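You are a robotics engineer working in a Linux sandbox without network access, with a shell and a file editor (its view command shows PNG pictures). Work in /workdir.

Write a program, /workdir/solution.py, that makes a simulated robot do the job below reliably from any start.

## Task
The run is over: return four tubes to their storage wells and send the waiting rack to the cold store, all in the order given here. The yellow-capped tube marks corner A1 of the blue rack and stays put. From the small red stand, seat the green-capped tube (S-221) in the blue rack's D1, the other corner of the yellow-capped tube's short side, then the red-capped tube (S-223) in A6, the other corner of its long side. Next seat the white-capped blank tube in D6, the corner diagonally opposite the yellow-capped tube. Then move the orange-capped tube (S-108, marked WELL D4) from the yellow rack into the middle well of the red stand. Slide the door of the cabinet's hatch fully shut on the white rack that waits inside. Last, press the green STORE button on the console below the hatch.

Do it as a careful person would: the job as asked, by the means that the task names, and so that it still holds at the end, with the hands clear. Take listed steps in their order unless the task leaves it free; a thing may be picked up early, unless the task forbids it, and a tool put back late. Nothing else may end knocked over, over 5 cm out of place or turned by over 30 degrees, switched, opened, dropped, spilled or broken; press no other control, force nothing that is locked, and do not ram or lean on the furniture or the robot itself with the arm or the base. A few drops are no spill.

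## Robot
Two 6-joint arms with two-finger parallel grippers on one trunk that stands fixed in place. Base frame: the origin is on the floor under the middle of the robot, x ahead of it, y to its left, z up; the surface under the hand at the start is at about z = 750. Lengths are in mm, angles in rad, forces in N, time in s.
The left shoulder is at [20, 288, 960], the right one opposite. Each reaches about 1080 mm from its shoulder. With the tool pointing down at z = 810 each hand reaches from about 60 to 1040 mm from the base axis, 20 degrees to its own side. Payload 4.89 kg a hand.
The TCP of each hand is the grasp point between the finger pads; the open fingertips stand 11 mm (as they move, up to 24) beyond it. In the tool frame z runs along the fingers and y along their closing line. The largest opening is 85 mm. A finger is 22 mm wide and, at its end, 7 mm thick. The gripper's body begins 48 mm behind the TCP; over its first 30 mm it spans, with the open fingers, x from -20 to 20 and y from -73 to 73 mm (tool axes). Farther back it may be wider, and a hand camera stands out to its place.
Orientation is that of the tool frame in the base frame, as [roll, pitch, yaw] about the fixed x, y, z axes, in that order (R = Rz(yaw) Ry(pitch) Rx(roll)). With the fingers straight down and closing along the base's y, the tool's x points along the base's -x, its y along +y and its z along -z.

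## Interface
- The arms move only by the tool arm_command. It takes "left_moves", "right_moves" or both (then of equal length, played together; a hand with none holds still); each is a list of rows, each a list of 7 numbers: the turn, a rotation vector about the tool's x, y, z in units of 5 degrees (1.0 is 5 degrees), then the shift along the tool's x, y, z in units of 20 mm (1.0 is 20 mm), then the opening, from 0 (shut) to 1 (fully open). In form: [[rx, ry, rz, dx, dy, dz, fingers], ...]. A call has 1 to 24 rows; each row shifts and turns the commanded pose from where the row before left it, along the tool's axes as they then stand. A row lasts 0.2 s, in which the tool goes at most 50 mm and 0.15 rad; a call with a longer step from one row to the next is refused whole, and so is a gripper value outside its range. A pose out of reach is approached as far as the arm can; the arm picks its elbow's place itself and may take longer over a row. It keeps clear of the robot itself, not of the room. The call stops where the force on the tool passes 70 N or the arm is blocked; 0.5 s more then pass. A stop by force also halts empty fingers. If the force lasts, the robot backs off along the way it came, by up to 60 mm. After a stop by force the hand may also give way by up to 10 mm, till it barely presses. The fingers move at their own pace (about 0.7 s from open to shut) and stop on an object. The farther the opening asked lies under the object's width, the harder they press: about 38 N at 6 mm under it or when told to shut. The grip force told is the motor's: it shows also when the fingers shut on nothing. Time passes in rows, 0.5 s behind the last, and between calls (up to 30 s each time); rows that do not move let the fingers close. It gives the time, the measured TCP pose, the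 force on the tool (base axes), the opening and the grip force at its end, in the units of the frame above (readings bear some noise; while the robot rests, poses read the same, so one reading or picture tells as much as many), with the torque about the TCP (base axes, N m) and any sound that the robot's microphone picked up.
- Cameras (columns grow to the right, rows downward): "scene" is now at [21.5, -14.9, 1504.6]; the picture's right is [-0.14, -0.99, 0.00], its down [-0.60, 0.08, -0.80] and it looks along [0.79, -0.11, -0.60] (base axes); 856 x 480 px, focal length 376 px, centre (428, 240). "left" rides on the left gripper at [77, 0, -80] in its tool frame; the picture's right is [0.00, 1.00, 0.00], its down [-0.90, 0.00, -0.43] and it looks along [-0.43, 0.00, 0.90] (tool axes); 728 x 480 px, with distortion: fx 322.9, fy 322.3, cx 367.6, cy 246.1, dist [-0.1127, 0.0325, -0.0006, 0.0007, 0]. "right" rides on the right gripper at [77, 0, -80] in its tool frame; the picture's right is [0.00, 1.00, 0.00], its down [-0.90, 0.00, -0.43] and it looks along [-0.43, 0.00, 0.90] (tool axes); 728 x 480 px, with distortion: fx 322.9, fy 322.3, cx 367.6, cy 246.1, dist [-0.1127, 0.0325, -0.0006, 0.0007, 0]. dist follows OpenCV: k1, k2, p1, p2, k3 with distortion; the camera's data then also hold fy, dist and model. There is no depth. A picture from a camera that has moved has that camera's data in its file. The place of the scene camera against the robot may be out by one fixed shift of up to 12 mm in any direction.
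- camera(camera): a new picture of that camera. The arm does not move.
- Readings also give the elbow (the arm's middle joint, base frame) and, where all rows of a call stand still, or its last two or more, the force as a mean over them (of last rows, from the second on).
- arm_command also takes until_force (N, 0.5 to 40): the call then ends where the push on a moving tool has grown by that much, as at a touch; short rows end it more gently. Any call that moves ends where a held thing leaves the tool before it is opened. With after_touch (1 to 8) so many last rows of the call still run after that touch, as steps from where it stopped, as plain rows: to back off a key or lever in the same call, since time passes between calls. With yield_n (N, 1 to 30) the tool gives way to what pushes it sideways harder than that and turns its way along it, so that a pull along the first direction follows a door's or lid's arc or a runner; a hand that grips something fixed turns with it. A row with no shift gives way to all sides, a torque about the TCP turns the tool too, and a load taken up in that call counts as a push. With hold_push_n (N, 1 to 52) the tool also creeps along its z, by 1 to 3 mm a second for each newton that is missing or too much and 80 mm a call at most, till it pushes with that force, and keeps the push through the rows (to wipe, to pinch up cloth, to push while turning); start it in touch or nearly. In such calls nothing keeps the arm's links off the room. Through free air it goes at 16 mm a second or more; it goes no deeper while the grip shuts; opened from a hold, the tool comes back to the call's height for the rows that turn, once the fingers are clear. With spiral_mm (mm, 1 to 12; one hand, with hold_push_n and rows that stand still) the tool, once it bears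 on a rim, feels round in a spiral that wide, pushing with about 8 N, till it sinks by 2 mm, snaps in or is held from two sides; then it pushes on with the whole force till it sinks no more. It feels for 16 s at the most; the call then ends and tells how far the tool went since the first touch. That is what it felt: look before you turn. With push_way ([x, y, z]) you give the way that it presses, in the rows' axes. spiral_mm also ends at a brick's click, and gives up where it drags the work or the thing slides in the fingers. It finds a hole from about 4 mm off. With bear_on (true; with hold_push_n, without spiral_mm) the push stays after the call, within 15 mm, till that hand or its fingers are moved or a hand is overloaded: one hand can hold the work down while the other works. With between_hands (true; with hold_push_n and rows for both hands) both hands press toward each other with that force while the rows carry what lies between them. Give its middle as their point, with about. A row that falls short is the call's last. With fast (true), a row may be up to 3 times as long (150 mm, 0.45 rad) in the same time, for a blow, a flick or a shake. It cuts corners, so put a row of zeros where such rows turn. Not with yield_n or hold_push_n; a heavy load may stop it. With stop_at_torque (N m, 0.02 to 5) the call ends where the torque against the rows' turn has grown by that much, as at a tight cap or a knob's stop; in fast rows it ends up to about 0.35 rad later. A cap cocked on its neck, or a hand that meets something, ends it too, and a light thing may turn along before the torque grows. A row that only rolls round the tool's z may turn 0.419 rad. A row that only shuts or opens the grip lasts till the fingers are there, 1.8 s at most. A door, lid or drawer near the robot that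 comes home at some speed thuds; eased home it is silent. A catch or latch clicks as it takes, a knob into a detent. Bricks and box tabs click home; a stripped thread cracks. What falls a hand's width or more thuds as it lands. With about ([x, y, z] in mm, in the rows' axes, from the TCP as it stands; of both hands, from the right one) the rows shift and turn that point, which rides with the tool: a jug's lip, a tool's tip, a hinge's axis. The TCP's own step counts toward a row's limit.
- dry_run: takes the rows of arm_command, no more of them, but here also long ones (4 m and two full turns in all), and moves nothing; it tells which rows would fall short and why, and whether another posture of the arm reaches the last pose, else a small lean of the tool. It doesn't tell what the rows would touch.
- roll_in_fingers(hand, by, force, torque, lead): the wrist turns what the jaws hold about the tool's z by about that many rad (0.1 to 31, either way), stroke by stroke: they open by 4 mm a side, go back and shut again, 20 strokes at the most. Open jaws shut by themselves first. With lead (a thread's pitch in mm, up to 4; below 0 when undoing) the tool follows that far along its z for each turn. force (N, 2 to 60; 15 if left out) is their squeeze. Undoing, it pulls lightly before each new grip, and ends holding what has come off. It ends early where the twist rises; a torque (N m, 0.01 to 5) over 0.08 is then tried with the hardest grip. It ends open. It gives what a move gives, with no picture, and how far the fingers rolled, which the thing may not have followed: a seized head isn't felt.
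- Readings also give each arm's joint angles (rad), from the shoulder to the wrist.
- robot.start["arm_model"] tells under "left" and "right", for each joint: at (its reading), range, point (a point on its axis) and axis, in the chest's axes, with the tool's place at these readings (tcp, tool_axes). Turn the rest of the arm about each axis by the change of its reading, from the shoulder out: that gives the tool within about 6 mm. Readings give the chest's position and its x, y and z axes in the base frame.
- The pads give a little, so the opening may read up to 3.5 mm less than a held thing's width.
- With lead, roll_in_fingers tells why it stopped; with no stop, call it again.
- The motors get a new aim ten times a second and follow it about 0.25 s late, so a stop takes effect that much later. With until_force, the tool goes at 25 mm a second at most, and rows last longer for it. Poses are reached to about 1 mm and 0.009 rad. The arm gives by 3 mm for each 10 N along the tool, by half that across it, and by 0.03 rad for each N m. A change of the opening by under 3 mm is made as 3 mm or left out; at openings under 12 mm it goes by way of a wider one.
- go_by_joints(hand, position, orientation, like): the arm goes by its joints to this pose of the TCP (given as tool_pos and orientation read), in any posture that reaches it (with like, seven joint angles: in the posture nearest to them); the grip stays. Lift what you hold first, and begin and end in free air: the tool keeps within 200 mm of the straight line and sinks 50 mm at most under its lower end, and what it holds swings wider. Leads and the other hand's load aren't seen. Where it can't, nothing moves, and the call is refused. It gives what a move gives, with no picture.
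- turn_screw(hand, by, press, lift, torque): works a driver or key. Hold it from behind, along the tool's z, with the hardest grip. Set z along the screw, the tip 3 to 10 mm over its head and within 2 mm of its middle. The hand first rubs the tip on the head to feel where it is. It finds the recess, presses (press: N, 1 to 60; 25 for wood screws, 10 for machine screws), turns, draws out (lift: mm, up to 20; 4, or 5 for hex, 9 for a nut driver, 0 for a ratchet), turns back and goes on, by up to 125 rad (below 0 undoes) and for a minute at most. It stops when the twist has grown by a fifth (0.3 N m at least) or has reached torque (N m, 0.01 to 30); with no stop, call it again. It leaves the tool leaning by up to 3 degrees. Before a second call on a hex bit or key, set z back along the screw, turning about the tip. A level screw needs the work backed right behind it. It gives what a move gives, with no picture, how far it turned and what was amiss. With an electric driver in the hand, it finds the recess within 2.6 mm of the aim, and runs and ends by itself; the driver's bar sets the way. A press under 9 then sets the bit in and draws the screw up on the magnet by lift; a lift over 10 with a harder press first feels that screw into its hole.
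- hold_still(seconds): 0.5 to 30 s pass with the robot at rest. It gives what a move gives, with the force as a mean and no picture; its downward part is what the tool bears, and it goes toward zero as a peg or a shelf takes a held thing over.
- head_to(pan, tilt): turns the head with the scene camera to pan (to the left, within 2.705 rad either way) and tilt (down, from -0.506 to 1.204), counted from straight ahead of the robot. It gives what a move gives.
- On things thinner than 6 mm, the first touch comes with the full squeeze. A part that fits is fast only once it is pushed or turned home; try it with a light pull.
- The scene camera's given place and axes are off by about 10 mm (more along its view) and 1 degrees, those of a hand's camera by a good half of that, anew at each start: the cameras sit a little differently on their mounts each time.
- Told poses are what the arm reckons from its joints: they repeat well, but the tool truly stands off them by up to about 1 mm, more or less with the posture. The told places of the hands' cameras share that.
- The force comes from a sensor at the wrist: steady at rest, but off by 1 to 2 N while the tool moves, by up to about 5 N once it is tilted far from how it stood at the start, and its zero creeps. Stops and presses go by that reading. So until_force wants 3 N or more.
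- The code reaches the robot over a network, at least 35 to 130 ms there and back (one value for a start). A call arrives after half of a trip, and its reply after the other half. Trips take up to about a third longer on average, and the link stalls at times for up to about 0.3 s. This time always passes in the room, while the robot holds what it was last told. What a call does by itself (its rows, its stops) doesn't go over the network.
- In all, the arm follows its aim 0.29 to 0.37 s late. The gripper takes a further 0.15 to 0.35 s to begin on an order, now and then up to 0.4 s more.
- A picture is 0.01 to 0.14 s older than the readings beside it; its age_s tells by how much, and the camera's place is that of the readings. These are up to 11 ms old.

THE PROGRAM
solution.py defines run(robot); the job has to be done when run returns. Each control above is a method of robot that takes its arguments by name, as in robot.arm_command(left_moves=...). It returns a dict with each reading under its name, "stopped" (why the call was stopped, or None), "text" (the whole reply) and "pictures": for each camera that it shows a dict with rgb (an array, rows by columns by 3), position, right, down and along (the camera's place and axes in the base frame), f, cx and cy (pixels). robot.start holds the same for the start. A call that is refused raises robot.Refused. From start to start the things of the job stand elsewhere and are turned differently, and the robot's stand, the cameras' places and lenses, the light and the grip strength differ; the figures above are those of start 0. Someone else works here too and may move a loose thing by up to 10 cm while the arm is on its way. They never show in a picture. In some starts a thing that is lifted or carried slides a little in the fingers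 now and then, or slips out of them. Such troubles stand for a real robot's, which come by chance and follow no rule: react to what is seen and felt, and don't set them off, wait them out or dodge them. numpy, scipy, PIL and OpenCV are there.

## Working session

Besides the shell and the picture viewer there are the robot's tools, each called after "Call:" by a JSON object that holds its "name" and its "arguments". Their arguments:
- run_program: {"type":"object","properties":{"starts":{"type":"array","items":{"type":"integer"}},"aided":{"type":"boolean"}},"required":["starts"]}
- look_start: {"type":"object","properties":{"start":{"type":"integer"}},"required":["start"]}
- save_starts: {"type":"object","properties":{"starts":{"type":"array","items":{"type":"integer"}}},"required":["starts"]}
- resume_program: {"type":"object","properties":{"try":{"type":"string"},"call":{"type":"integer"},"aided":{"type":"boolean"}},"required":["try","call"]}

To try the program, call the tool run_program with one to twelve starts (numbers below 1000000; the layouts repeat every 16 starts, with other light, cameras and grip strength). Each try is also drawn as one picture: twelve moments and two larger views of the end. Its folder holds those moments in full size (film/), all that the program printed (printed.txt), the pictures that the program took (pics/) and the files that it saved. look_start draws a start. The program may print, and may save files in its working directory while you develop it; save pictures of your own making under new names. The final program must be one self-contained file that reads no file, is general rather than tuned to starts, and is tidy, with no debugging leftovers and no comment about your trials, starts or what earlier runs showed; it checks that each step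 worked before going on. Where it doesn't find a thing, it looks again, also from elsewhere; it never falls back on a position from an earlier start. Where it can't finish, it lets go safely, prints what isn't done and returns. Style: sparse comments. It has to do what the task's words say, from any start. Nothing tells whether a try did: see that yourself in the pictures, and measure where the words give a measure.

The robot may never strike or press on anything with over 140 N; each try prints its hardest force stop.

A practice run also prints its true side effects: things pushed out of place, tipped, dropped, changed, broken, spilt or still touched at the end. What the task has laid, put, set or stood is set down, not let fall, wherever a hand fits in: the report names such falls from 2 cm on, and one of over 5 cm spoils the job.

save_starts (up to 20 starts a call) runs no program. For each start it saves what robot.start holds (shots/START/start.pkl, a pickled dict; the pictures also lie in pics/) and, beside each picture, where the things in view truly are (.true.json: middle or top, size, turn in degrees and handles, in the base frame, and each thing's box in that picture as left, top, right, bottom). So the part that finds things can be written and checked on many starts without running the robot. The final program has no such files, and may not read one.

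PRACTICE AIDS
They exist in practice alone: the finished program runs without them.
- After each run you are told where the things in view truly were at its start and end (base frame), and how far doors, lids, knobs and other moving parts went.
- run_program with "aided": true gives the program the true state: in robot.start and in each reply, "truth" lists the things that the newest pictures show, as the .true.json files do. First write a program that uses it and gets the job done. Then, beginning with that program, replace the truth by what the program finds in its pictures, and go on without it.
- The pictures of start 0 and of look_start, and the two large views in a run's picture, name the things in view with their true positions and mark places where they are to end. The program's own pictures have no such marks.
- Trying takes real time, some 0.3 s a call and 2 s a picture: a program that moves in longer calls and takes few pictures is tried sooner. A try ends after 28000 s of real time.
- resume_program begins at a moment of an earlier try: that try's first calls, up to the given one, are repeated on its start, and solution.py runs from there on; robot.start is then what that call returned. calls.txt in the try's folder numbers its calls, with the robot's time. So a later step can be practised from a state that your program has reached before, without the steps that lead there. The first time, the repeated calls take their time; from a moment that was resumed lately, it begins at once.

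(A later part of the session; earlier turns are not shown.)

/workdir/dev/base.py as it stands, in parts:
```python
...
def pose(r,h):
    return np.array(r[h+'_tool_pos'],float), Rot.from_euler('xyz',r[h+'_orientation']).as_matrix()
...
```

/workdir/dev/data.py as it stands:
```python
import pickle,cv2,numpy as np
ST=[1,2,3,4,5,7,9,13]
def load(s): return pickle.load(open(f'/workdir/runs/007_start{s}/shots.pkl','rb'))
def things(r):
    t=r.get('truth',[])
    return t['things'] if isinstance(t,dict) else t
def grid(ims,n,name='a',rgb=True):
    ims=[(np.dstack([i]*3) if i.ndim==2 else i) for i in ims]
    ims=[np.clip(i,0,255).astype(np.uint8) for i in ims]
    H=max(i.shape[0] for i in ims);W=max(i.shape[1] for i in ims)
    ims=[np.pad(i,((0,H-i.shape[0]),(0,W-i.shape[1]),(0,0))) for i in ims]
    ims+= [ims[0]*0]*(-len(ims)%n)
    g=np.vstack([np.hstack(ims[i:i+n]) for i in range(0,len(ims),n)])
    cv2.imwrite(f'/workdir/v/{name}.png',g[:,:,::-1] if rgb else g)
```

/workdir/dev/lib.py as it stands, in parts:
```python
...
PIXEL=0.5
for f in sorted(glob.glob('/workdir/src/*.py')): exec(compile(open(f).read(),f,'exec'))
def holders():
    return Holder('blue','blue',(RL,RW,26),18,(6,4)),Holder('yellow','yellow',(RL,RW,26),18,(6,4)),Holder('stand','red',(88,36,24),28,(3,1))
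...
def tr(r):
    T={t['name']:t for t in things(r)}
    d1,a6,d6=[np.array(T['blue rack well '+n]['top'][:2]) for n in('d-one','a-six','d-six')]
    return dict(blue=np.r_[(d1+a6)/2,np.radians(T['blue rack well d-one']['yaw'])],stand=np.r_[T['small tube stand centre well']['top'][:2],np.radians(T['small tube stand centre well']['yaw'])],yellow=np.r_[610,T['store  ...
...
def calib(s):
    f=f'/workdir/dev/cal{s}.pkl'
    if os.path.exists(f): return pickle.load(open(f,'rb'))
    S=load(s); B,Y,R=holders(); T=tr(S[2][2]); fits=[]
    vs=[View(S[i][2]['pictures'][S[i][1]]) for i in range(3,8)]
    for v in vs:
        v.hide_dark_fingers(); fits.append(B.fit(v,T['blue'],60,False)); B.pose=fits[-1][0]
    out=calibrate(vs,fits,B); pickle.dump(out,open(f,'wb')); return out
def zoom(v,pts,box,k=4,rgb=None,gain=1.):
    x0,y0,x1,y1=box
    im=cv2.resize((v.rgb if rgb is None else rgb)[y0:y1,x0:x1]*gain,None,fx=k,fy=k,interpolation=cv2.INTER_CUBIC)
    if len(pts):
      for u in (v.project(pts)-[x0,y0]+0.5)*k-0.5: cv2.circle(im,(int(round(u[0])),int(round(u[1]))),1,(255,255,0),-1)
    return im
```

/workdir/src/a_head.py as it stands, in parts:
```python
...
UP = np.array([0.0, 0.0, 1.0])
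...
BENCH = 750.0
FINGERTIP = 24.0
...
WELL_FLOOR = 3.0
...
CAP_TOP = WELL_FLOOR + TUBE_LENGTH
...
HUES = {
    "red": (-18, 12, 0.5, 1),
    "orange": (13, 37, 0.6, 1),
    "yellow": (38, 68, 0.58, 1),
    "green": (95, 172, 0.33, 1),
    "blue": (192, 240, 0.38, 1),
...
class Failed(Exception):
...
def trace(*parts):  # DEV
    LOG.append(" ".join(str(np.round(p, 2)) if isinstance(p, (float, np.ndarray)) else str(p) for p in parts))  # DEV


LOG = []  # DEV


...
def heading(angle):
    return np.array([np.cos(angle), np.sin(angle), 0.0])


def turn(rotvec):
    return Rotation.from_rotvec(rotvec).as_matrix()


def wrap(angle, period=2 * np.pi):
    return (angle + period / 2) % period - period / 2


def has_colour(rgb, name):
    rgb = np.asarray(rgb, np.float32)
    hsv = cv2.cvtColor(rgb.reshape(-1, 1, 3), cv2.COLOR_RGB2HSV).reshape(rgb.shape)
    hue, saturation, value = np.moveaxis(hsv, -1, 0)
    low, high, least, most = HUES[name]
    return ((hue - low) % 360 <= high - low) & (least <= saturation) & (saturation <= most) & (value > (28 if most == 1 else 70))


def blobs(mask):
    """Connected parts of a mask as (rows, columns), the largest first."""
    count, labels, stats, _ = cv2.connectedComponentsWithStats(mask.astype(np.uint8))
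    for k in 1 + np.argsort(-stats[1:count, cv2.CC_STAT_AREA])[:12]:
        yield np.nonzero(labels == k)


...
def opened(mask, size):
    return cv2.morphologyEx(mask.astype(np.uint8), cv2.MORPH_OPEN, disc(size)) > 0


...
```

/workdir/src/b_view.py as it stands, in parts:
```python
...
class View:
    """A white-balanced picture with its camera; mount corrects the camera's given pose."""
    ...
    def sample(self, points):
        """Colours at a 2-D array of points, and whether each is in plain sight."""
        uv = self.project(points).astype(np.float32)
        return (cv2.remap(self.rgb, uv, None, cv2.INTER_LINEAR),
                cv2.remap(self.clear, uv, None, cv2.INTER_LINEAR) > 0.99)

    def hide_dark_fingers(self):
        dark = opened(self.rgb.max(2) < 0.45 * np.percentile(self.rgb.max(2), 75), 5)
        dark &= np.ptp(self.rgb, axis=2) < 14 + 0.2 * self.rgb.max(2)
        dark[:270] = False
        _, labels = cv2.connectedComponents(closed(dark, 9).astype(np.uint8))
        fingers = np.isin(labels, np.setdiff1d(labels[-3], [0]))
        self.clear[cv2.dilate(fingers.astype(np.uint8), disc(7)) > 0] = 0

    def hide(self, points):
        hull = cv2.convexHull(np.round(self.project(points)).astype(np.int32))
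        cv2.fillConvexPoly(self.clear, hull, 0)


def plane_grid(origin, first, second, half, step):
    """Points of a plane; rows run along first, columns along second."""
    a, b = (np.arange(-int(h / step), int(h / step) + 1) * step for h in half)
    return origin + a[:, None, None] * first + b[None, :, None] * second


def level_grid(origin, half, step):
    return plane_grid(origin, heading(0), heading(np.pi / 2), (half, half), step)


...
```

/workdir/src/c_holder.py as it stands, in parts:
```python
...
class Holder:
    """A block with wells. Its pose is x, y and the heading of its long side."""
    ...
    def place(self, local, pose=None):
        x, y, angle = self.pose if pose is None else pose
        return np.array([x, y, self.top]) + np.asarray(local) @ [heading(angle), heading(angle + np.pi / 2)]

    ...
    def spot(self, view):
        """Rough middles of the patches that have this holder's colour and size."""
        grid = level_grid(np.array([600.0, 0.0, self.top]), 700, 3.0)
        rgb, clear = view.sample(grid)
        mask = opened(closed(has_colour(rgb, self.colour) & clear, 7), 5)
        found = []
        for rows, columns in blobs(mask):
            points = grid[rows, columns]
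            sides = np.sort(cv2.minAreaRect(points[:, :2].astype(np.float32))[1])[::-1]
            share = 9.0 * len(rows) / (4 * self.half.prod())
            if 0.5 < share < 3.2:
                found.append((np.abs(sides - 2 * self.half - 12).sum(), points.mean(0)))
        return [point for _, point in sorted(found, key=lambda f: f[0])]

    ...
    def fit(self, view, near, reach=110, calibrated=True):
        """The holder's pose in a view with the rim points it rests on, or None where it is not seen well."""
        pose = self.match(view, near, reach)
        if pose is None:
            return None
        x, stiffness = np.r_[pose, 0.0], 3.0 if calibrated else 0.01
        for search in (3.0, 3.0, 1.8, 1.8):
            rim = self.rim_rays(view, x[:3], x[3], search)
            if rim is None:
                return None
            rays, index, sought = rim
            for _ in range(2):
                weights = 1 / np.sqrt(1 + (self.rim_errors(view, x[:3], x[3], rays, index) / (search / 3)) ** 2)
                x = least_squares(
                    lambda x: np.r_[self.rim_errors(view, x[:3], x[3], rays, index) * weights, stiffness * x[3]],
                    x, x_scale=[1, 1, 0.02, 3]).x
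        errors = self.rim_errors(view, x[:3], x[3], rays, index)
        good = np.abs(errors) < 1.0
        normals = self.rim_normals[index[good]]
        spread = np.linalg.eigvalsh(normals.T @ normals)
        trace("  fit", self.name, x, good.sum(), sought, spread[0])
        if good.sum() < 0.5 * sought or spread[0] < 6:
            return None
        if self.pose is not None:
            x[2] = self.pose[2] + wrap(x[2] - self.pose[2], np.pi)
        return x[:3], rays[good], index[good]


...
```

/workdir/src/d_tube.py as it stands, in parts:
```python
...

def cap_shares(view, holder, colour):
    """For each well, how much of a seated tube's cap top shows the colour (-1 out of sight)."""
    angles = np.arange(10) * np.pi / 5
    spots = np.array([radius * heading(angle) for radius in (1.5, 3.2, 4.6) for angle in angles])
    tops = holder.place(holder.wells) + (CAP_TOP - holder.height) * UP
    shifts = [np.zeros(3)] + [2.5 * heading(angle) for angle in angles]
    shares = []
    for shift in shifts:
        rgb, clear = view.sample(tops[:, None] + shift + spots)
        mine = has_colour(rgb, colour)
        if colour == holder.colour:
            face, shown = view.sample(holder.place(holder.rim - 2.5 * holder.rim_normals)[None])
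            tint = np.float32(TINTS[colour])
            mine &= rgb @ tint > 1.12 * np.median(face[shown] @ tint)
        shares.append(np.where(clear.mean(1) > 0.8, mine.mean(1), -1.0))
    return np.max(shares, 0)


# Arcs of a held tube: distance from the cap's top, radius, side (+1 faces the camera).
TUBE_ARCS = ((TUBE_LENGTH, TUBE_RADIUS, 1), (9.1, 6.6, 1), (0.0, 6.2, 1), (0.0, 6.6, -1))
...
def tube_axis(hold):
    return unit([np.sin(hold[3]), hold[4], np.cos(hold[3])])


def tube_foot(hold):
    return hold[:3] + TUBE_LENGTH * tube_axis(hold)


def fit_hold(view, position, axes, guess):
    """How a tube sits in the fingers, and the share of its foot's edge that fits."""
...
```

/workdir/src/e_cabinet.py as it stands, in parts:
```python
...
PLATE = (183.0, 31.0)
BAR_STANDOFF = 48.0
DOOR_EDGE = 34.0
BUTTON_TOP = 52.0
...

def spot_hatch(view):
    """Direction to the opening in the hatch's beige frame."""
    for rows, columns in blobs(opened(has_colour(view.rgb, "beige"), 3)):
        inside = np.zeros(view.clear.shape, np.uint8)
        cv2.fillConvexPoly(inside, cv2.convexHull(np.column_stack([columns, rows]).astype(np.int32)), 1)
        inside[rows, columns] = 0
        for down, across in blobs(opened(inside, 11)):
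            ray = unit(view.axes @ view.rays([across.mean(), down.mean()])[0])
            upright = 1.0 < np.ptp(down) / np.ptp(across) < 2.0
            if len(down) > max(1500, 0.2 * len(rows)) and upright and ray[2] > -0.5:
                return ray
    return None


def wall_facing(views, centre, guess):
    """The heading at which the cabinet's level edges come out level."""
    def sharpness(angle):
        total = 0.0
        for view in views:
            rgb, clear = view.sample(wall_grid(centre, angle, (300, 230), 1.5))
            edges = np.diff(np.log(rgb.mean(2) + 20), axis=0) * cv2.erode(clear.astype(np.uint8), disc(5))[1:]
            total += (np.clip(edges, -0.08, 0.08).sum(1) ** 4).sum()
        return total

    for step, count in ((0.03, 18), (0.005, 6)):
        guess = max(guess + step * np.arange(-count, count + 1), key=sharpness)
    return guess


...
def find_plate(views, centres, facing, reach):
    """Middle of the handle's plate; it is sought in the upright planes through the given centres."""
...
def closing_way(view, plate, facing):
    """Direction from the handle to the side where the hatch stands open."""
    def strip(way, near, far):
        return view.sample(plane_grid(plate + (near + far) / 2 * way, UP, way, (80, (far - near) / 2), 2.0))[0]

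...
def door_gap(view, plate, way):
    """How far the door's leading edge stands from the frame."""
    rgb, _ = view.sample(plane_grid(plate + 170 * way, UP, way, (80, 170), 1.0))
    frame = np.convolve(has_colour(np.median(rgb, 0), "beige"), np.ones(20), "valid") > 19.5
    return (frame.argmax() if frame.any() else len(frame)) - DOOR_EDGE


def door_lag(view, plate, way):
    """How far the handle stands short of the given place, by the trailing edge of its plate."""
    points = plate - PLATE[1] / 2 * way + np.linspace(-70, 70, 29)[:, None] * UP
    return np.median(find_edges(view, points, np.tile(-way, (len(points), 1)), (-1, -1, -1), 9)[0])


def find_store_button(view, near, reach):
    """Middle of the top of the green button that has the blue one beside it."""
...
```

View /workdir/v/a.png

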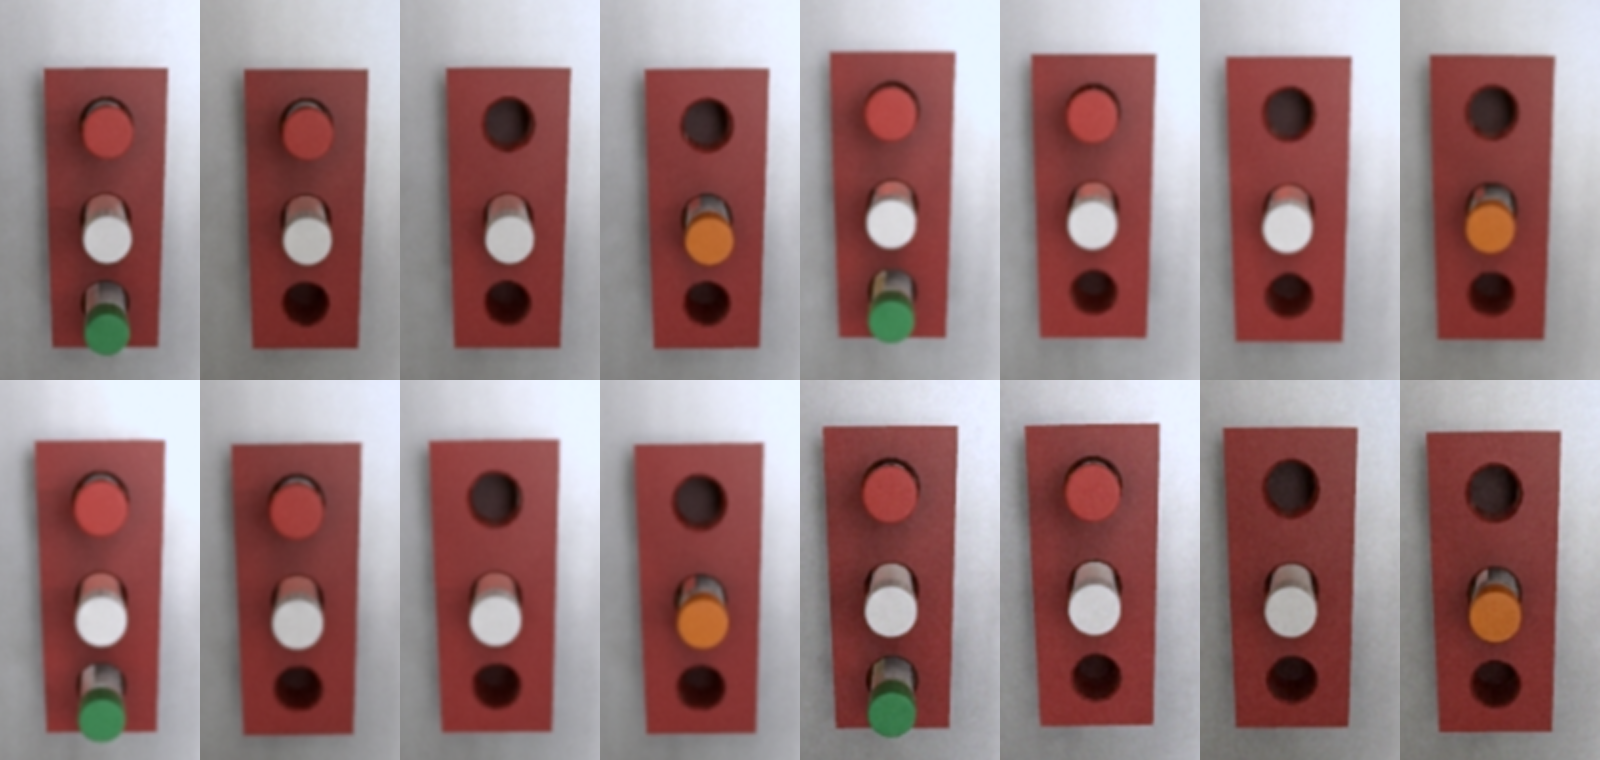

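```bash
cd /workdir/dev && sed -i 's/> 1.12 \* np.median/> 1.22 * np.median/' ../src/d_tube.py && cat > t8.py <<'E'
from lib import *
B,Y,R=holders()
def top2(sh):
    o=np.argsort(-sh); return f'{o[0]}:{sh[o[0]]:.2f}/{sh[o[1]]:.2f}'
for s in ST:
    S=load(s); m,bench=calib(s)[:2]; T=tr(S[8][2])
    for h in (B,Y,R): h.bench=bench
    out=[]
    for i,h,key,cols in ((8,R,'stand',['red']),(13,R,'stand',['red']),(14,R,'stand',['red']),(18,R,'stand',['red']),(19,R,'stand',['white']),(23,Y,'yellow',['orange']),(24,Y,'yellow',['orange']),(11,B,'blue',['yellow','white']),(16,B,'blue',['yellow']),(21,B,'blue',['yellow']),(29,B,'blue',['yellow','green','red','white','orange'])):
        v=View(S[i][2]['pictures'][S[i][1]],m); v.hide_dark_fingers()
        h.pose=T[key]; f=h.fit(v,h.centre,20)
        if f is None: out.append(f'[{i} nofit]'); continue
        h.pose=f[0]
        out.append(f'[{i} '+' '.join(c[0]+top2(cap_shares(v,h,c)) for c in cols)+']')
        if i==13:
            t=np.float32(TINTS['red']); face,shown=v.sample(h.place(h.rim-2.5*h.rim_normals)[None])
            c=v.sample((h.place(h.wells)+28*UP)[None])[0][0]@t
            out.append(str(c/np.median(face[shown]@t)))
    print(s,*out)
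E
python t8.py
```

```text
1 [8 r2:1.00/0.00] [13 r2:1.00/0.00] [1.13 0.05 1.36] [14 r0:0.00/0.00] [18 r0:0.00/0.00] [19 w0:1.00/1.00] [23 o0:1.00/0.07] [24 o0:1.00/0.07] [11 y3:1.00/0.00 w22:0.57/0.53] [16 y3:1.00/0.00] [21 y3:1.00/0.00] [29 y3:1.00/0.00 g0:1.00/0.00 r23:1.00/0.03 w20:1.00/0.57 o7:0.03/0.00]
2 [8 r2:1.00/0.00] [13 r2:1.00/0.00] [1.14 0.01 1.42] [14 r0:0.00/0.00] [18 r0:0.00/0.00] [19 w0:1.00/1.00] [23 o0:1.00/0.00] [24 o0:1.00/0.07] [11 y3:1.00/0.00 w12:0.57/0.53] [16 y3:1.00/0.00] [21 y3:1.00/0.00] [29 y3:1.00/0.00 g0:1.00/0.00 r23:1.00/0.00 w20:1.00/0.63 o0:0.00/0.00]
3 [8 r2:1.00/0.00] [13 r2:1.00/0.00] [ 1.16 -0.01  1.39] [14 r0:0.00/0.00] [18 r0:0.00/0.00] [19 w0:1.00/1.00] [23 o0:1.00/0.07] [24 o0:1.00/0.03] [11 y3:1.00/0.00 w15:0.60/0.57] [16 y3:1.00/0.00] [21 y3:1.00/0.00] [29 y3:1.00/0.00 g0:1.00/0.00 r23:1.00/0.00 w20:1.00/0.60 o0:0.00/0.00]
4 [8 r2:1.00/0.00] [13 r2:1.00/0.00] [ 1.11 -0.    1.38] [14 r2:0.03/0.00] [18 r0:0.00/0.00] [19 w0:1.00/1.00] [23 o0:1.00/0.07] [24 o0:1.00/0.07] [11 y3:1.00/0.00 w12:0.57/0.47] [16 y3:1.00/0.00] [21 y3:1.00/0.00] [29 y3:1.00/0.00 g0:1.00/0.00 r23:1.00/0.00 w20:1.00/0.63 o0:0.00/0.00]
5 [8 r2:1.00/0.00] [13 r2:1.00/0.00] [1.11 0.02 1.39] [14 r2:0.03/0.00] [18 r0:0.00/0.00] [19 w0:1.00/1.00] [23 o0:1.00/0.03] [24 o0:1.00/0.07] [11 y3:1.00/0.00 w22:0.70/0.67] [16 y3:1.00/0.00] [21 y3:1.00/0.00] [29 y3:1.00/0.00 g0:1.00/0.00 r23:1.00/0.03 w20:1.00/0.67 o0:0.00/0.00]
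7 [8 r2:1.00/0.00] [13 r2:1.00/0.00] [ 0.24 -0.04  1.46] [14 r0:0.00/0.00] [18 r0:0.00/0.00] [19 w1:1.00/1.00] [23 o0:0.50/0.03] [24 o0:1.00/0.07] [11 y3:1.00/0.00 w12:0.37/0.37] [16 y3:1.00/0.00] [21 y3:1.00/0.00] [29 y3:1.00/0.00 g0:1.00/0.00 r23:1.00/0.00 w20:1.00/0.40 o0:0.00/0.00]
9 [8 r2:1.00/0.00] [13 r2:1.00/0.00] [ 1.15 -0.01  1.37] [14 r0:0.00/0.00] [18 r0:0.00/0.00] [19 w0:1.00/1.00] [23 o0:1.00/0.07] [24 o0:1.00/0.10] [11 y3:1.00/0.00 w0:0.53/0.53] [16 y3:1.00/0.00] [21 y3:1.00/0.00] [29 y3:1.00/0.00 g0:1.00/0.00 r23:1.00/0.00 w20:1.00/0.57 o0:0.00/0.00]
13 [8 r2:1.00/0.00] [13 r2:1.00/0.00] [ 1.16 -0.    1.4 ] [14 r2:0.03/0.00] [18 r0:0.00/0.00] [19 w0:1.00/1.00] [23 o0:1.00/0.10] [24 o0:1.00/0.03] [11 y3:1.00/0.00 w12:0.70/0.57] [16 y3:1.00/0.00] [21 y3:1.00/0.00] [29 y3:1.00/0.00 g0:1.00/0.00 r23:1.00/0.00 w20:1.00/0.60 o0:0.00/0.00]
```

```bash
cd /workdir/dev && cat > t7.py <<'E'
from lib import *
B,Y,R=holders(); ims=[]
for s in (7,1,2,9):
    S=load(s); m,bench=calib(s)[:2]; T=tr(S[8][2])
    for h in (B,Y,R): h.bench=bench
    v=View(S[23][2]['pictures'][S[23][1]],m); Y.pose=T['yellow']; Y.pose=Y.fit(v,Y.centre,20)[0]
    top=Y.place(Y.wells)[0]+26*UP
    rgb=v.sample(top[None,None]+np.array([[[0,0,0],[3,0,0],[-3,0,0],[0,3,0],[0,-3,0]]]))[0]
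    face=v.sample(Y.place(Y.rim-2.5*Y.rim_normals)[None])[0]
    print(s,cv2.cvtColor(rgb,cv2.COLOR_RGB2HSV)[0].round(2).tolist(),np.percentile(cv2.cvtColor(face,cv2.COLOR_RGB2HSV)[0],[20,50],axis=0).round(2).tolist())
    ims.append(zoom(v,top[None],(220,0,520,300),1.3))
grid(ims,4)
E
python t7.py | sed -E 's/([0-9]\.[0-9]{2})[0-9]+/\1/g'
```

```text
7 [[21.32, 0.58, 212.42], [22.02, 0.58, 209.38], [21.88, 0.58, 211.5], [21.95, 0.58, 211.36], [22.29, 0.58, 209.94]] [[46.57, 0.59, 177.91], [47.13, 0.63, 186.45]]
1 [[23.54, 0.70, 184.27], [23.89, 0.72, 181.88], [23.77, 0.70, 185.02], [23.60, 0.72, 185.22], [24.05, 0.72, 185.25]] [[46.15, 0.61, 167.48], [46.58, 0.65, 182.14]]
2 [[24.01, 0.73, 176.19], [24.36, 0.74, 173.96], [24.03, 0.72, 178.28], [23.97, 0.73, 175.67], [23.90, 0.72, 176.50]] [[46.08, 0.61, 159.58], [46.51, 0.66, 175.12]]
9 [[24.10, 0.74, 165.96], [24.07, 0.74, 163.11], [23.62, 0.72, 168.22], [24.03, 0.73, 168.52], [23.18, 0.72, 170.55]] [[45.96, 0.63, 150.37], [46.55, 0.67, 162.22]]
```

View /workdir/v/a.png

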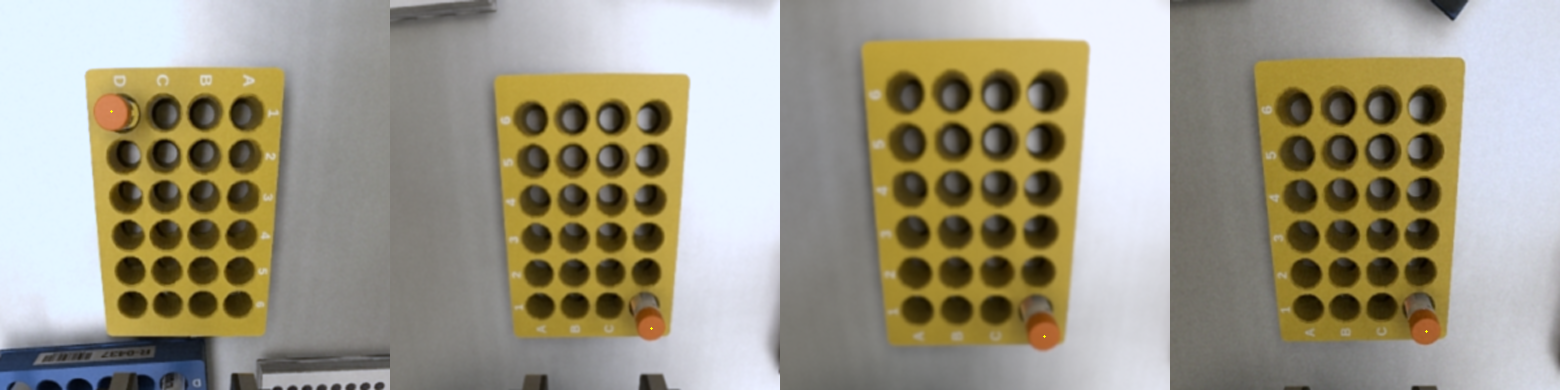

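```bash
cd /workdir/dev && sed -i 's/"red": (-18, 12, 0.5, 1)/"red": (-18, 12, 0.42, 1)/; s/"orange": (13, 37, 0.6, 1)/"orange": (13, 35, 0.42, 1)/; s/"yellow": (38, 68, 0.58, 1)/"yellow": (38, 68, 0.46, 1)/; s/"green": (95, 172, 0.33, 1)/"green": (95, 172, 0.28, 1)/' ../src/a_head.py && cat > t7.py <<'E'
from lib import *
B,Y,R=holders()
for s in ST:
    S=load(s); m,bench=calib(s)[:2]; T=tr(S[8][2]); R.bench=bench; out=[]
    for i in (8,13,14,18,19,28):
        v=View(S[i][2]['pictures'][S[i][1]],m); v.hide_dark_fingers(); R.pose=T['stand']; R.pose=R.fit(v,R.centre,20)[0]
        spots = np.array([radius * heading(a) for radius in (1.5, 3.2, 4.6) for a in np.arange(10)*np.pi/5])
        mouth=v.sample(R.place(R.wells)[:,None]+spots)[0][...,0].mean(1)
        face,shown=v.sample(R.place(R.rim-2.5*R.rim_normals)[None])
        out.append(mouth/np.median(face[shown][:,0]))
    print(s,*out)
E
python t7.py
```

```text
1 [0.66 1.32 1.34] [0.27 1.25 1.27] [1.53 1.07 1.06] [0.28 1.26 0.4 ] [0.45 0.99 0.33] [0.28 1.1  0.41]
2 [0.59 1.49 1.4 ] [0.28 1.39 1.31] [1.58 1.03 1.1 ] [0.27 1.36 0.4 ] [0.78 1.02 0.35] [0.28 1.22 0.4 ]
3 [0.63 1.44 1.34] [0.33 1.36 1.26] [1.46 1.09 1.07] [0.32 1.36 0.41] [0.44 1.03 0.37] [0.31 1.18 0.4 ]
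4 [0.63 1.34 1.36] [0.29 1.24 1.28] [1.55 1.   1.04] [0.28 1.24 0.39] [0.6  0.92 0.34] [0.28 1.16 0.4 ]
5 [0.71 1.31 1.33] [0.28 1.25 1.27] [1.58 1.05 1.07] [0.28 1.27 0.41] [0.66 1.   0.35] [0.28 1.11 0.4 ]
7 [0.59 1.3  0.74] [0.42 1.24 0.7 ] [0.43 1.05 0.69] [0.41 1.22 0.28] [0.33 0.97 0.41] [0.42 1.16 0.28]
9 [0.62 1.38 1.36] [0.29 1.29 1.28] [1.57 1.04 1.11] [0.27 1.28 0.39] [0.66 0.99 0.34] [0.28 1.14 0.4 ]
13 [0.61 1.49 1.37] [0.3  1.37 1.27] [1.44 1.05 1.06] [0.3  1.36 0.4 ] [0.34 0.98 0.36] [0.28 1.2  0.4 ]
```

```bash
cd /workdir && python - <<'E'
s=open('src/d_tube.py').read()
a=s.index('def cap_shares'); b=s.index('# Arcs of a held')
s=s[:a]+'''def cap_shares(view, holder, colour):
    """For each well, the share of a seated tube's cap top that shows the colour."""
    ring = np.array([heading(angle) for angle in np.arange(10) * np.pi / 5])
    mouths = holder.place(holder.wells)[:, None] + np.vstack([1.5 * ring, 3.2 * ring, 4.6 * ring])
    shares = 0.0
    for shift in (np.zeros(3), *(2.5 * ring)):
        rgb, clear = view.sample(mouths + shift + (CAP_TOP - holder.height) * UP)
        shares = np.maximum(shares, (has_colour(rgb, colour) & clear).mean(1))
    if colour == holder.colour:
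        # The holder's own face can pass for a cap, but an empty well is dark.
        face, shown = view.sample(holder.place(holder.rim - 2.5 * holder.rim_normals)[None])
        shares *= view.sample(mouths)[0].max(2).mean(1) > 0.52 * np.median(face[shown].max(1))
    return shares


'''+s[b:]
open('src/d_tube.py','w').write(s)

s=open('src/c_holder.py').read()
s=s.replace('''        if self.pose is not None:
            x[2] = self.pose[2] + wrap(x[2] - self.pose[2], np.pi)
''','')
s=s.replace('''        x, stiffness = np.r_''','''        if self.pose is not None:
            pose[2] = self.pose[2] + wrap(pose[2] - self.pose[2], np.pi)
        x, stiffness = np.r_''')
s=s.replace("grid = level_grid(np.array([600.0, 0.0, self.top]), 700, 3.0)","grid = plane_grid(np.array([640.0, 0.0, self.top]), heading(0), heading(np.pi / 2), (360, 660), 3.0)")
open('src/c_holder.py','w').write(s)

s=open('src/e_cabinet.py').read()
a=s.index('def spot_hatch'); b=s.index('def wall_facing')
s=s[:a]+'''def spot_hatch(view):
    """Rough middle of the opening in the hatch's beige frame; its apparent size gives the distance."""
    for rows, columns in blobs(opened(has_colour(view.rgb, "beige"), 3)):
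        inside = np.zeros(view.clear.shape, np.uint8)
        cv2.fillConvexPoly(inside, cv2.convexHull(np.column_stack([columns, rows]).astype(np.int32)), 1)
        inside[rows, columns] = 0
        for down, across in blobs(opened(inside, 11)):
            rays = view.rays(np.column_stack([across, down])) @ view.axes.T
            rays /= np.linalg.norm(rays[:, :2], axis=1, keepdims=True)
            width, height = 12 ** 0.5 * np.std([np.arctan2(rays[:, 1], rays[:, 0]), rays[:, 2]], axis=1)
            middle = view.position + rays.mean(0) * np.sqrt(np.prod(OPENING) / (width * height))
            trace("hatch", middle, width, height, len(down) / len(rows))
            if len(down) > 0.2 * len(rows) and 1.0 < height / width < 2.0 and np.hypot(*middle[:2]) < 1400:
                return middle
    return None


'''+s[b:]
s=s.replace("BAR_STANDOFF = 48.0\n","OPENING = (350.0, 250.0)\nGRIP_STANDOFF = 55.0\n")
open('src/e_cabinet.py','w').write(s)
E
cd dev && cat > t7.py <<'E'
from lib import *
B,Y,R=holders()
for s in ST:
    S=load(s); LOG.clear()
    v=View(S[1][2]['pictures']['scene']); print(s,spot_hatch(v),LOG)
    v=View(S[0][2]['pictures']['scene']); T=tr(S[8][2]); print('   ',[[(p[:2]-T[k][:2]).round() for p in h.spot(v)] for h,k in((B,'blue'),(Y,'yellow'),(R,'stand'))])
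    v=View(S[2][2]['pictures'][S[2][1]]); v.hide_dark_fingers(); print('   ',[[(p[:2]-T[k][:2]).round() for p in h.spot(v)] for h,k in((B,'blue'),(Y,'yellow'),(R,'stand'))])
E
python t7.py | sed 's/array//g'
```

```text
1 [ 983.58  121.52 1291.46] ['hatch [ 983.58  121.52 1291.46] 0.27 0.35 0.62']
    [[([-29.,   4.])], [([-27.,   2.])], [([-28.,  -0.])]]
    [[([5., 6.])], [([1., 0.])], [([ 7., -4.]), ([424., 259.])]]
2 [ 967.15  118.99 1299.31] ['hatch [ 967.15  118.99 1299.31] 0.27 0.36 0.62']
    [[([-30.,   5.])], [([-30.,   4.])], [([-31.,   2.])]]
    [[([-0., -5.])], [([-3.,  2.])], [([441., 288.])]]
3 [ 980.91  108.58 1316.76] ['hatch [ 980.91  108.58 1316.76] 0.27 0.35 0.63']
    [[([-5., -5.])], [([-4., -6.])], [([-8., -9.]), ([450., 253.])]]
    [[([2., 4.])], [([ 0., -3.])], [([ 6., -5.]), ([432., 256.])]]
4 [1004.77  111.57 1314.4 ] ['hatch [1004.77  111.57 1314.4 ] 0.27 0.34 0.61']
    [[([ 8., -6.])], [([11., -4.])], [([ 8., -6.])]]
    [[([3., 3.])], [([1., 0.])], [([ 3., -2.]), ([429., 264.])]]
5 [ 994.65  115.1  1311.43] ['hatch [ 994.65  115.1  1311.43] 0.27 0.35 0.63']
    [[([-5.,  4.])], [([-4.,  0.])], [([-4.,  1.])]]
    [[([3., 4.])], [([1., 2.])], [([3., 1.]), ([432., 272.])]]
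7 [1008.28 -177.81 1297.52] ['hatch [1008.28 -177.81 1297.52] 0.26 0.35 0.63']
    [[([-12.,   1.])], [([-12.,  -2.])], [([-8., -4.])]]
    [[([ 0., -1.])], [([-1., -6.])], [([426., 250.])]]
9 [1021.95  103.59 1295.48] ['hatch [1021.95  103.59 1295.48] 0.26 0.34 0.6']
    [[([-10.,  -5.])], [([ -8., -13.])], [([ -5., -13.])]]
    [[([1., 2.])], [([-0.,  0.])], [([ 0., -1.]), ([434., 273.])]]
13 [ 984.61  101.25 1309.87] ['hatch [ 984.61  101.25 1309.87] 0.27 0.35 0.62']
    [[([ -4., -12.])], [([ -3., -12.])], [([ -7., -12.])]]
    [[([-5.,  1.])], [([-10.,  -4.])], [([-6., -6.]), ([411., 251.])]]
```

```bash
cd /workdir && sed -i 's/OPENING = (350.0, 250.0)/OPENING = (360.0, 275.0)/' src/e_cabinet.py && cat > src/f_arm.py <<'E'
# ---------------------------------------------------------------- arm

def tool_axes(yaw, pitch):
    """The fingers point down at pitch 0, and along the heading yaw at pitch pi/2."""
    return turn(yaw * UP) @ turn([0, -pitch, 0]) @ np.diag([-1.0, 1.0, -1.0])


def spin_between(first, second):
    return Rotation.from_matrix(first.T @ second).as_rotvec()


class Arm:
    """One arm. Rows count from the commanded pose, so that is tracked beside the measured one."""

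    def __init__(self, robot, side):
        self.robot, self.side = robot, side
        self.sign = 1 if side == "left" else -1
        self.mount = np.zeros(6)
        self.opening = 1.0
        self.hold = None
        self.read(robot.start)
        self.aim, self.aim_axes = self.position, self.axes

    def read(self, reply):
        self.position = np.array(reply[f"{self.side}_tool_pos"], float)
        self.axes = Rotation.from_euler("xyz", reply[f"{self.side}_orientation"]).as_matrix()
        self.width = reply[f"{self.side}_gripper_width"]
        self.stopped = reply.get("stopped")
        self.heard = str(reply.get("heard"))
        trace("     ", reply["time_s"], self.position, "w", self.width, reply[f"{self.side}_finger_force"], reply[f"{self.side}_force"], self.stopped or "", reply.get("heard") or "")

    def send(self, rows, **options):
        rows = [[float(value) for value in row] for row in rows]
        self.read(self.robot.arm_command(**{f"{self.side}_moves": rows}, **options))

    @property
    def yaw(self):
        return np.arctan2(-self.aim_axes[0, 1], self.aim_axes[1, 1])

    @property
    def pitch(self):
        return np.arctan2(self.aim_axes[:, 2] @ heading(self.yaw), -self.aim_axes[2, 2])

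    def to_base(self, points):
        return self.position + points @ self.axes.T

    def move(self, position, yaw=None, pitch=None, opening=None, **options):
        """Goes in a straight line, and tells whether it got to the end."""
        if opening is not None:
            self.opening = opening
        angles = np.array([self.yaw, self.pitch])
        change = np.array([self.yaw if yaw is None else yaw, self.pitch if pitch is None else pitch]) - angles
        shift = position - self.aim
        count = int(np.ceil(max(np.linalg.norm(shift) / 40, np.linalg.norm(change) / 0.11, 1)))
        rows, axes = [], self.aim_axes
        for k in range(1, count + 1):
            before, axes = axes, tool_axes(*(angles + change * k / count))
            rows.append([*np.degrees(spin_between(before, axes)) / 5, *shift @ before / count / 20, self.opening])
        for first in range(0, count, 24):
            self.send(rows[first:first + 24], **options)
            if self.stopped:
                break
        arrived = not self.stopped and np.linalg.norm(self.position - position) < 6
        trust = 0.35 if arrived else 1.0
        self.aim = position + trust * (self.position - position)
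        self.aim_axes = axes @ turn(trust * spin_between(axes, self.axes))
        self.check_hold()
        return arrived

    def go(self, position, yaw=None, pitch=None, opening=None, **options):
        if not self.move(position, yaw, pitch, opening, **options):
            raise Failed(f"the hand did not get to its place ({self.stopped or 'out of reach'})")

    def grip(self, opening):
        self.opening = opening
        if opening > 0:
            self.hold = None
        self.send([[0, 0, 0, 0, 0, 0, opening]])

    def check_hold(self):
        if self.hold is not None and self.width < 8:
            self.hold = None
            raise Failed("the tube slipped out of the fingers")

    def view(self):
        view = View(self.robot.camera(camera=self.side)["pictures"][self.side], self.mount)
        SHOTS.append((self.robot, view, self.position, self.axes, self.mount, self.hold))  # DEV
        trace("   pic", len(SHOTS) - 1)
        if self.pitch < 1.2:
            view.hide_dark_fingers()
        else:
            view.clear[420:] = 0
        if self.hold is not None:
            ends = np.array([self.hold[:3], tube_foot(self.hold) + 2 * tube_axis(self.hold)])
            view.hide(self.to_base(np.vstack([ends + 9 * heading(angle) for angle in np.arange(8) * np.pi / 4])))
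        return view


E
cat > src/g_job.py <<'E'
# ---------------------------------------------------------------- the job

# Heights of the TCP over the bench.
OVERVIEW = 330.0
LOOK = 135.0
HOVER = 88.0
GRIP = CAP_TOP + 2.5

TUBE_OPENING = 0.35
PLAIN_HOLD = np.array([0.0, 0.0, GRIP - CAP_TOP, 0.0, 0.0])


class Job:
    def __init__(self, robot):
        self.robot = robot
        self.blue = Holder("blue rack", "blue", (125, 83, 26), 18, (6, 4))
        self.yellow = Holder("yellow rack", "yellow", (125, 83, 26), 18, (6, 4))
        self.stand = Holder("red stand", "red", (88, 36, 24), 28, (3, 1))
        self.holders = (self.blue, self.yellow, self.stand)
        self.arm = None
        self.bench = BENCH
        self.calibrated = False
        self.hatch = None
        self.facing = None

    def above(self, point, height):
        return np.array([point[0], point[1], self.bench + height])

    def look(self, point, yaw, height=LOOK, back=40.0, pitch=0.0):
        self.arm.go(self.above(point, height) + back * heading(yaw), yaw, pitch)
        return self.arm.view()

    def head_view(self, pan, tilt):
        self.robot.head_to(pan=pan, tilt=tilt)
        return View(self.robot.camera(camera="scene")["pictures"]["scene"])

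    def prepare(self):
        """Takes both hands out of the head's sight, finds the holders and chooses the arm."""
        arms = [Arm(self.robot, side) for side in ("right", "left")]
        for arm in arms:
            arm.go(np.array([280.0, arm.sign * 330.0, 1350.0]), 0.0, 0.0, 1.0)
        for pan, tilt in ((0.0, 0.85), (0.45, 0.9), (-0.45, 0.9)):
            view = self.head_view(pan, tilt)
            for holder in self.holders:
                if holder.pose is None:
                    holder.pose = next((point * [1, 1, 0] for point in holder.spot(view)), None)
            seen = [holder.pose for holder in self.holders if holder.pose is not None]
            if len(seen) == len(self.holders):
                break
        if not seen:
            raise Failed("no rack is seen")
        self.middle = np.mean(seen, 0)
        trace("spots", *seen)
        self.arm = arms[1] if self.middle[1] > -40 else arms[0]
        self.calibrate()

    def calibrate(self):
        """Corrects the hand camera's mount from views of the blue rack."""
        side = self.arm.sign * np.pi / 2
        poses = ((-side, 150, 40, 0), (0, 150, 40, 0), (0, 150, -20, 0.35), (side, 150, 90, -0.35), (side, LOOK, 40, 0))
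        for _ in range(4):
            self.examine(self.blue, -side)
            views = [self.look(self.blue.centre, *pose) for pose in poses]
            fits = [(view, self.blue.fit(view, self.blue.centre, 40, False)) for view in views]
            fits = [(view, fit) for view, fit in fits if fit]
            if len(fits) < 4:
                continue
            mount, bench, misfit, pose = calibrate(*zip(*fits), self.blue)
            trace("calibration", mount[:3], np.degrees(mount[3:]), bench, misfit, pose)
            if misfit < 0.7:
                self.arm.mount, self.bench, self.blue.pose, self.calibrated = mount, bench, pose, True
                for holder in self.holders:
                    holder.bench = bench
                return
        raise Failed("the hand camera's views of the blue rack don't agree")

    # ------------------------------------------------------------ finding

    def guesses(self, holder):
        """Where a holder was last seen, then what looks from higher up suggest."""
        middle = self.middle
        if holder.pose is not None:
            middle = holder.centre
            yield middle
        for offset in ((-40, 0, 0), (-40, 160, 0), (-40, -160, 0), (120, 0, 0)):
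            spots = holder.spot(self.look(middle + offset, 0.0, OVERVIEW, 0.0))
            yield from sorted(spots, key=lambda spot: np.linalg.norm((spot - middle)[:2]))[:2]

    def examine(self, holder, yaw):
        """Measures a holder from just above it, and returns that view."""
        for near in self.guesses(holder):
            for _ in range(3):
                view = self.look(near, yaw)
                fit = holder.fit(view, near, 110, self.calibrated)
                if fit is None:
                    break
                holder.pose = fit[0]
                if np.linalg.norm((holder.centre - near)[:2]) < (20 if self.calibrated else 50):
                    return view
                near = holder.centre
        raise Failed(f"the {holder.name} isn't seen")

    def still_there(self, holder, view):
        fit = holder.fit(view, holder.centre, 20)
        if fit is None or np.abs(holder.place(holder.wells, fit[0]) - holder.place(holder.wells)).max() > 4:
            return False
        holder.pose = fit[0]
        return True

    def work_yaw(self, holder):
        """At the stand the fingers close across the row of tubes."""
        if holder is self.stand and holder.pose is not None and holder.pose[2] != 0:
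            easy = 0.3 * self.arm.sign
            return easy + wrap(holder.pose[2] - easy, np.pi)
        return self.arm.sign * np.pi / 2

    def find_cap(self, holder, colour, looks=3):
        """Index of the well that has the tube with this cap, or None."""
        for yaw in (self.work_yaw(holder), 0.0, -self.arm.sign * np.pi / 2)[:looks]:
            shares = cap_shares(self.examine(holder, yaw), holder, colour)
            trace("cap", holder.name, colour, shares.argmax(), np.sort(shares)[-2:])
            if shares.max() > 0.85:
                return int(shares.argmax())
        return None

    def corner_well(self, long, short):
        """The blue rack's corner well that lies across (-1) or level with (1) A1 along each side."""
        first = self.find_cap(self.blue, "yellow")
        if first is None or (np.abs(self.blue.wells[first]) < self.blue.wells.max(0)).any():
            raise Failed("no yellow cap is seen in a corner of the blue rack")
        return int(np.linalg.norm(self.blue.wells - self.blue.wells[first] * [long, short], axis=1).argmin())

    def middle_well(self):
        self.examine(self.stand, self.work_yaw(self.stand))
        return 1

    # ------------------------------------------------------------ tubes

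    def rise(self):
        arm = self.arm
        if arm.hold is None:
            arm.grip(TUBE_OPENING)
        if arm.position[2] < self.bench + LOOK - 5:
            arm.go(self.above(arm.position, LOOK))

    def take(self, holder, well):
        arm = self.arm
        arm.go(self.above(holder.place(holder.wells[well]), HOVER), self.work_yaw(holder), 0.0, TUBE_OPENING)
        if not self.still_there(holder, arm.view()):
            raise Failed(f"the {holder.name} isn't where it was seen")
        mouth = holder.place(holder.wells[well])
        arm.go(self.above(mouth, CAP_TOP + FINGERTIP + 6))
        arm.go(self.above(mouth, GRIP), until_force=5)
        arm.grip(0.0)
        if not 11 < arm.width < 15.5:
            raise Failed("the fingers did not close on a cap")
        arm.hold = PLAIN_HOLD
        self.rise()

    def line_up(self, holder, well):
        """Brings the held tube upright over a well, by pictures that show both."""
        arm = self.arm
        for clearance in (34.0, 13.0, 13.0, 13.0, 13.0):
            pitch = arm.hold[3] if abs(arm.hold[3]) > 0.05 else 0.0
            foot = holder.place(holder.wells[well]) + clearance * UP
            options = {} if clearance > 30 else {"until_force": 5}
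            arm.go(foot - tool_axes(arm.yaw, pitch) @ tube_foot(arm.hold), pitch=pitch, **options)
            if clearance > 30:
                continue
            view = arm.view()
            arm.hold, quality = fit_hold(view, arm.position, arm.axes, arm.hold)
            trace("hold", arm.hold, quality)
            if not self.still_there(holder, view):
                raise Failed(f"the {holder.name} isn't where it was seen")
            miss = (holder.place(holder.wells[well]) - arm.to_base(tube_foot(arm.hold)))[:2]
            trace("miss", miss)
            if np.linalg.norm(miss) < 4 and abs(arm.hold[3] - pitch) < 0.055:
                return
        raise Failed("the tube doesn't line up with the well")

    def seat(self, holder, well):
        arm = self.arm
        self.line_up(holder, well)
        start = holder.place(holder.wells[well]) + 6 * UP - arm.axes @ tube_foot(arm.hold)
        arm.go(start)
        arm.move(start - (6 + holder.height) * UP, until_force=4)
        height = arm.to_base(tube_foot(arm.hold))[2] - self.bench
        trace("seated", height)
        if height > WELL_FLOOR + 7:
            raise Failed("the tube stopped short of the well's floor")
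        arm.grip(TUBE_OPENING)
        self.rise()

    def transfer(self, colour, source, target, find_well):
        arm, places, trouble = self.arm, [source], None
        for _ in range(9):
            try:
                if arm.hold is None:
                    self.rise()
                    holder, well = self.find_tube(colour, places)
                    if holder is target and well == find_well():
                        return
                    self.take(holder, well)
                places = [target, source]
                well = find_well()
                self.seat(target, well)
                if self.find_cap(target, colour) == well:
                    return
            except Failed as failure:
                trouble = failure
                print(f"{colour} tube: {failure}")
                trace("FAILED", failure)
                self.recover()
        raise Failed(trouble or "the tube isn't seen in its well")

    def recover(self):
        try:
            self.rise()
        except Failed:
            self.rise()

    def find_tube(self, colour, places):
        for looks in (1, 3):
            for holder in places:
                well = self.find_cap(holder, colour, looks)
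                if well is not None:
                    return holder, well
        raise Failed("the tube isn't seen")

    # ------------------------------------------------------------ cabinet

    def find_hatch(self):
        for pan, tilt in ((0.0, 0.25), (0.3, 0.15), (-0.3, 0.15), (0.0, 0.05)):
            hatch = spot_hatch(self.head_view(pan, tilt))
            if hatch is not None:
                return hatch
        raise Failed("the hatch isn't seen")

    def level_view(self, point, distance):
        self.arm.go(point - distance * heading(self.facing), self.facing, np.pi / 2, 1.0)
        return self.arm.view()

    def find_handle(self):
        """The middle of the handle's plate and the way that the door shuts."""
        self.facing = np.arctan2(self.hatch[1], self.hatch[0])
        self.arm.go(self.hatch - 400 * heading(self.facing) - 190 * UP, 0.0, 0.0, 1.0)
        for distance, drop in ((300, 20), (270, 70), (340, -10)):
            across = 85 * heading(self.facing + np.pi / 2)
            views = [self.level_view(self.hatch - drop * UP + side * across, distance) for side in (1, -1)]
            self.facing = wall_facing(views, self.hatch, self.facing)
            centres = [self.hatch - 50 * UP + depth * heading(self.facing) for depth in np.arange(-130, 150, 5.0)]
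            plate = find_plate(views, centres, self.facing, 140)
            if plate is not None:
                nearest = min(views, key=lambda view: np.linalg.norm(view.position - plate))
                return plate, closing_way(nearest, plate, self.facing)
        raise Failed("the door's handle isn't seen")

    def shut_hatch(self):
        arm = self.arm
        plate, way = self.find_handle()
        ahead = heading(self.facing)
        gap = door_gap(self.level_view(plate + 40 * UP, 200), plate, way)
        trace("door", plate, way, self.facing, gap)
        for _ in range(4):
            grip = plate - GRIP_STANDOFF * ahead
            arm.go(grip - 50 * ahead, opening=0.6 if gap > 30 else 0.4)
            arm.move(grip, until_force=8)
            arm.grip(0.0)
            if 6 < arm.width < 14:
                arm.move(arm.aim + (gap + 30) * way, until_force=15, yield_n=6)
                plate = plate + ((arm.position - plate) @ way - 2) * way
            home = bool(arm.stopped)
            arm.grip(0.4)
            arm.go(arm.aim - 70 * ahead)
            view = self.level_view(plate + 40 * UP, 200)
            lag, gap = door_lag(view, plate, way), door_gap(view, plate, way)
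            trace("shut?", home, lag, gap)
            if home and lag < 4 and gap < 4:
                return
            plate, gap = plate - lag * way, gap + lag
        raise Failed("the door isn't seen to be shut")

    def find_button(self):
        below = self.hatch - 280 * heading(self.facing)
        for sideways in (0, 200, -200):
            point = below + sideways * heading(self.facing + np.pi / 2)
            button = find_store_button(self.look(point, self.facing, 300, 0), self.above(point, BUTTON_TOP), 330)
            if button is not None:
                button = find_store_button(self.look(button, self.facing, 150, 20), button, 90)
            if button is not None:
                return button
        raise Failed("the STORE button isn't seen")

    def press_store(self):
        arm = self.arm
        arm.go(self.hatch - 300 * heading(self.facing) - 190 * UP, pitch=0.0)
        for force in (8, 12):
            button = self.find_button()
            trace("button", button)
            arm.grip(0.0)
            arm.go(button + (FINGERTIP + 14) * UP)
            arm.move(button + (FINGERTIP - 10) * UP, until_force=force)
            clicked = "click" in arm.heard
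            arm.go(self.above(button, 200))
            arm.grip(1.0)
            if clicked:
                return
        raise Failed("the button did not click")

    def let_go(self):
        pass


def run(robot):
    job = Job(robot)
    steps = [
        ("find the racks", job.prepare),
        ("find the hatch", lambda: setattr(job, "hatch", job.find_hatch())),
        ("green tube to D1", lambda: job.transfer("green", job.stand, job.blue, lambda: job.corner_well(1, -1))),
        ("red tube to A6", lambda: job.transfer("red", job.stand, job.blue, lambda: job.corner_well(-1, 1))),
        ("white tube to D6", lambda: job.transfer("white", job.stand, job.blue, lambda: job.corner_well(-1, -1))),
        ("orange tube to the stand", lambda: job.transfer("orange", job.yellow, job.stand, job.middle_well)),
        ("shut the hatch", job.shut_hatch),
        ("press STORE", job.press_store),
    ]
    for number, (name, step) in enumerate(steps):
        trace("=====", name)
        try:
            step()
        except (Failed, robot.Refused) as failure:
            job.let_go()
            print(f"Stopped: {failure}. Not done: {', '.join(name for name, _ in steps[number:])}.")
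            return
    print("All steps are done.")
E
python - <<'E'
s=open('/workdir/src/g_job.py').read()
s=s.replace('''        ("find the hatch", lambda: setattr(job, "hatch", job.find_hatch())),
''','')
s=s.replace('''        self.arm = arms[1] if''','''        self.hatch = self.find_hatch()
        self.arm = arms[1] if''')
open('/workdir/src/g_job.py','w').write(s)
s=open('/workdir/src/a_head.py').read()
s=s.replace('LOG = []  # DEV','LOG = []  # DEV\nSHOTS = []  # DEV')
open('/workdir/src/a_head.py','w').write(s)
s=open('/workdir/src/f_arm.py').read()
s=s.replace('''        view = View(self.robot.camera(camera=self.side)["pictures"][self.side], self.mount)
        SHOTS.append((self.robot, view, self.position, self.axes, self.mount, self.hold))  # DEV
''','''        picture = self.robot.camera(camera=self.side)["pictures"][self.side]
        view = View(picture, self.mount)
        SHOTS.append((picture, self.position, self.axes, self.mount, self.hold))  # DEV
''')
open('/workdir/src/f_arm.py','w').write(s)
E
cat > build.py <<'E'
"""python build.py [final]: joins src/*.py into solution.py"""
import glob, re, sys
text = "".join(open(f).read() for f in sorted(glob.glob("/workdir/src/*.py")))
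if len(sys.argv) > 1 and sys.argv[1] == "final":
    lines = [l for l in text.split("\n") if not l.rstrip().endswith("# DEV") and not l.strip().startswith("trace(")]
    text = re.sub(r"\n{4,}", "\n\n\n", "\n".join(lines))
else:
    text += '''

_run = run


def run(robot):
    import pickle, traceback
    try:
        (DEV_RUN if "DEV_RUN" in globals() else _run)(robot)
    except Exception:
        traceback.print_exc(file=__import__("sys").stdout)
    finally:
        open("log.txt", "w").write("\\n".join(LOG))
        pickle.dump([({**s[0], "rgb": cv2.imencode(".png", s[0]["rgb"])[1]},) + s[1:] for s in SHOTS], open("shots.pkl", "wb"))
'''
    if len(sys.argv) > 1:
        text += open(sys.argv[1]).read()
open("/workdir/solution.py", "w").write(text)
E
python build.py && python -c "import solution" && wc solution.py; df -h /workdir | tail -1; du -sh runs
```

```text
  975  5015 43202 solution.py
/dev/vda        252G  2.2G   79G   3% /
632M	runs
```

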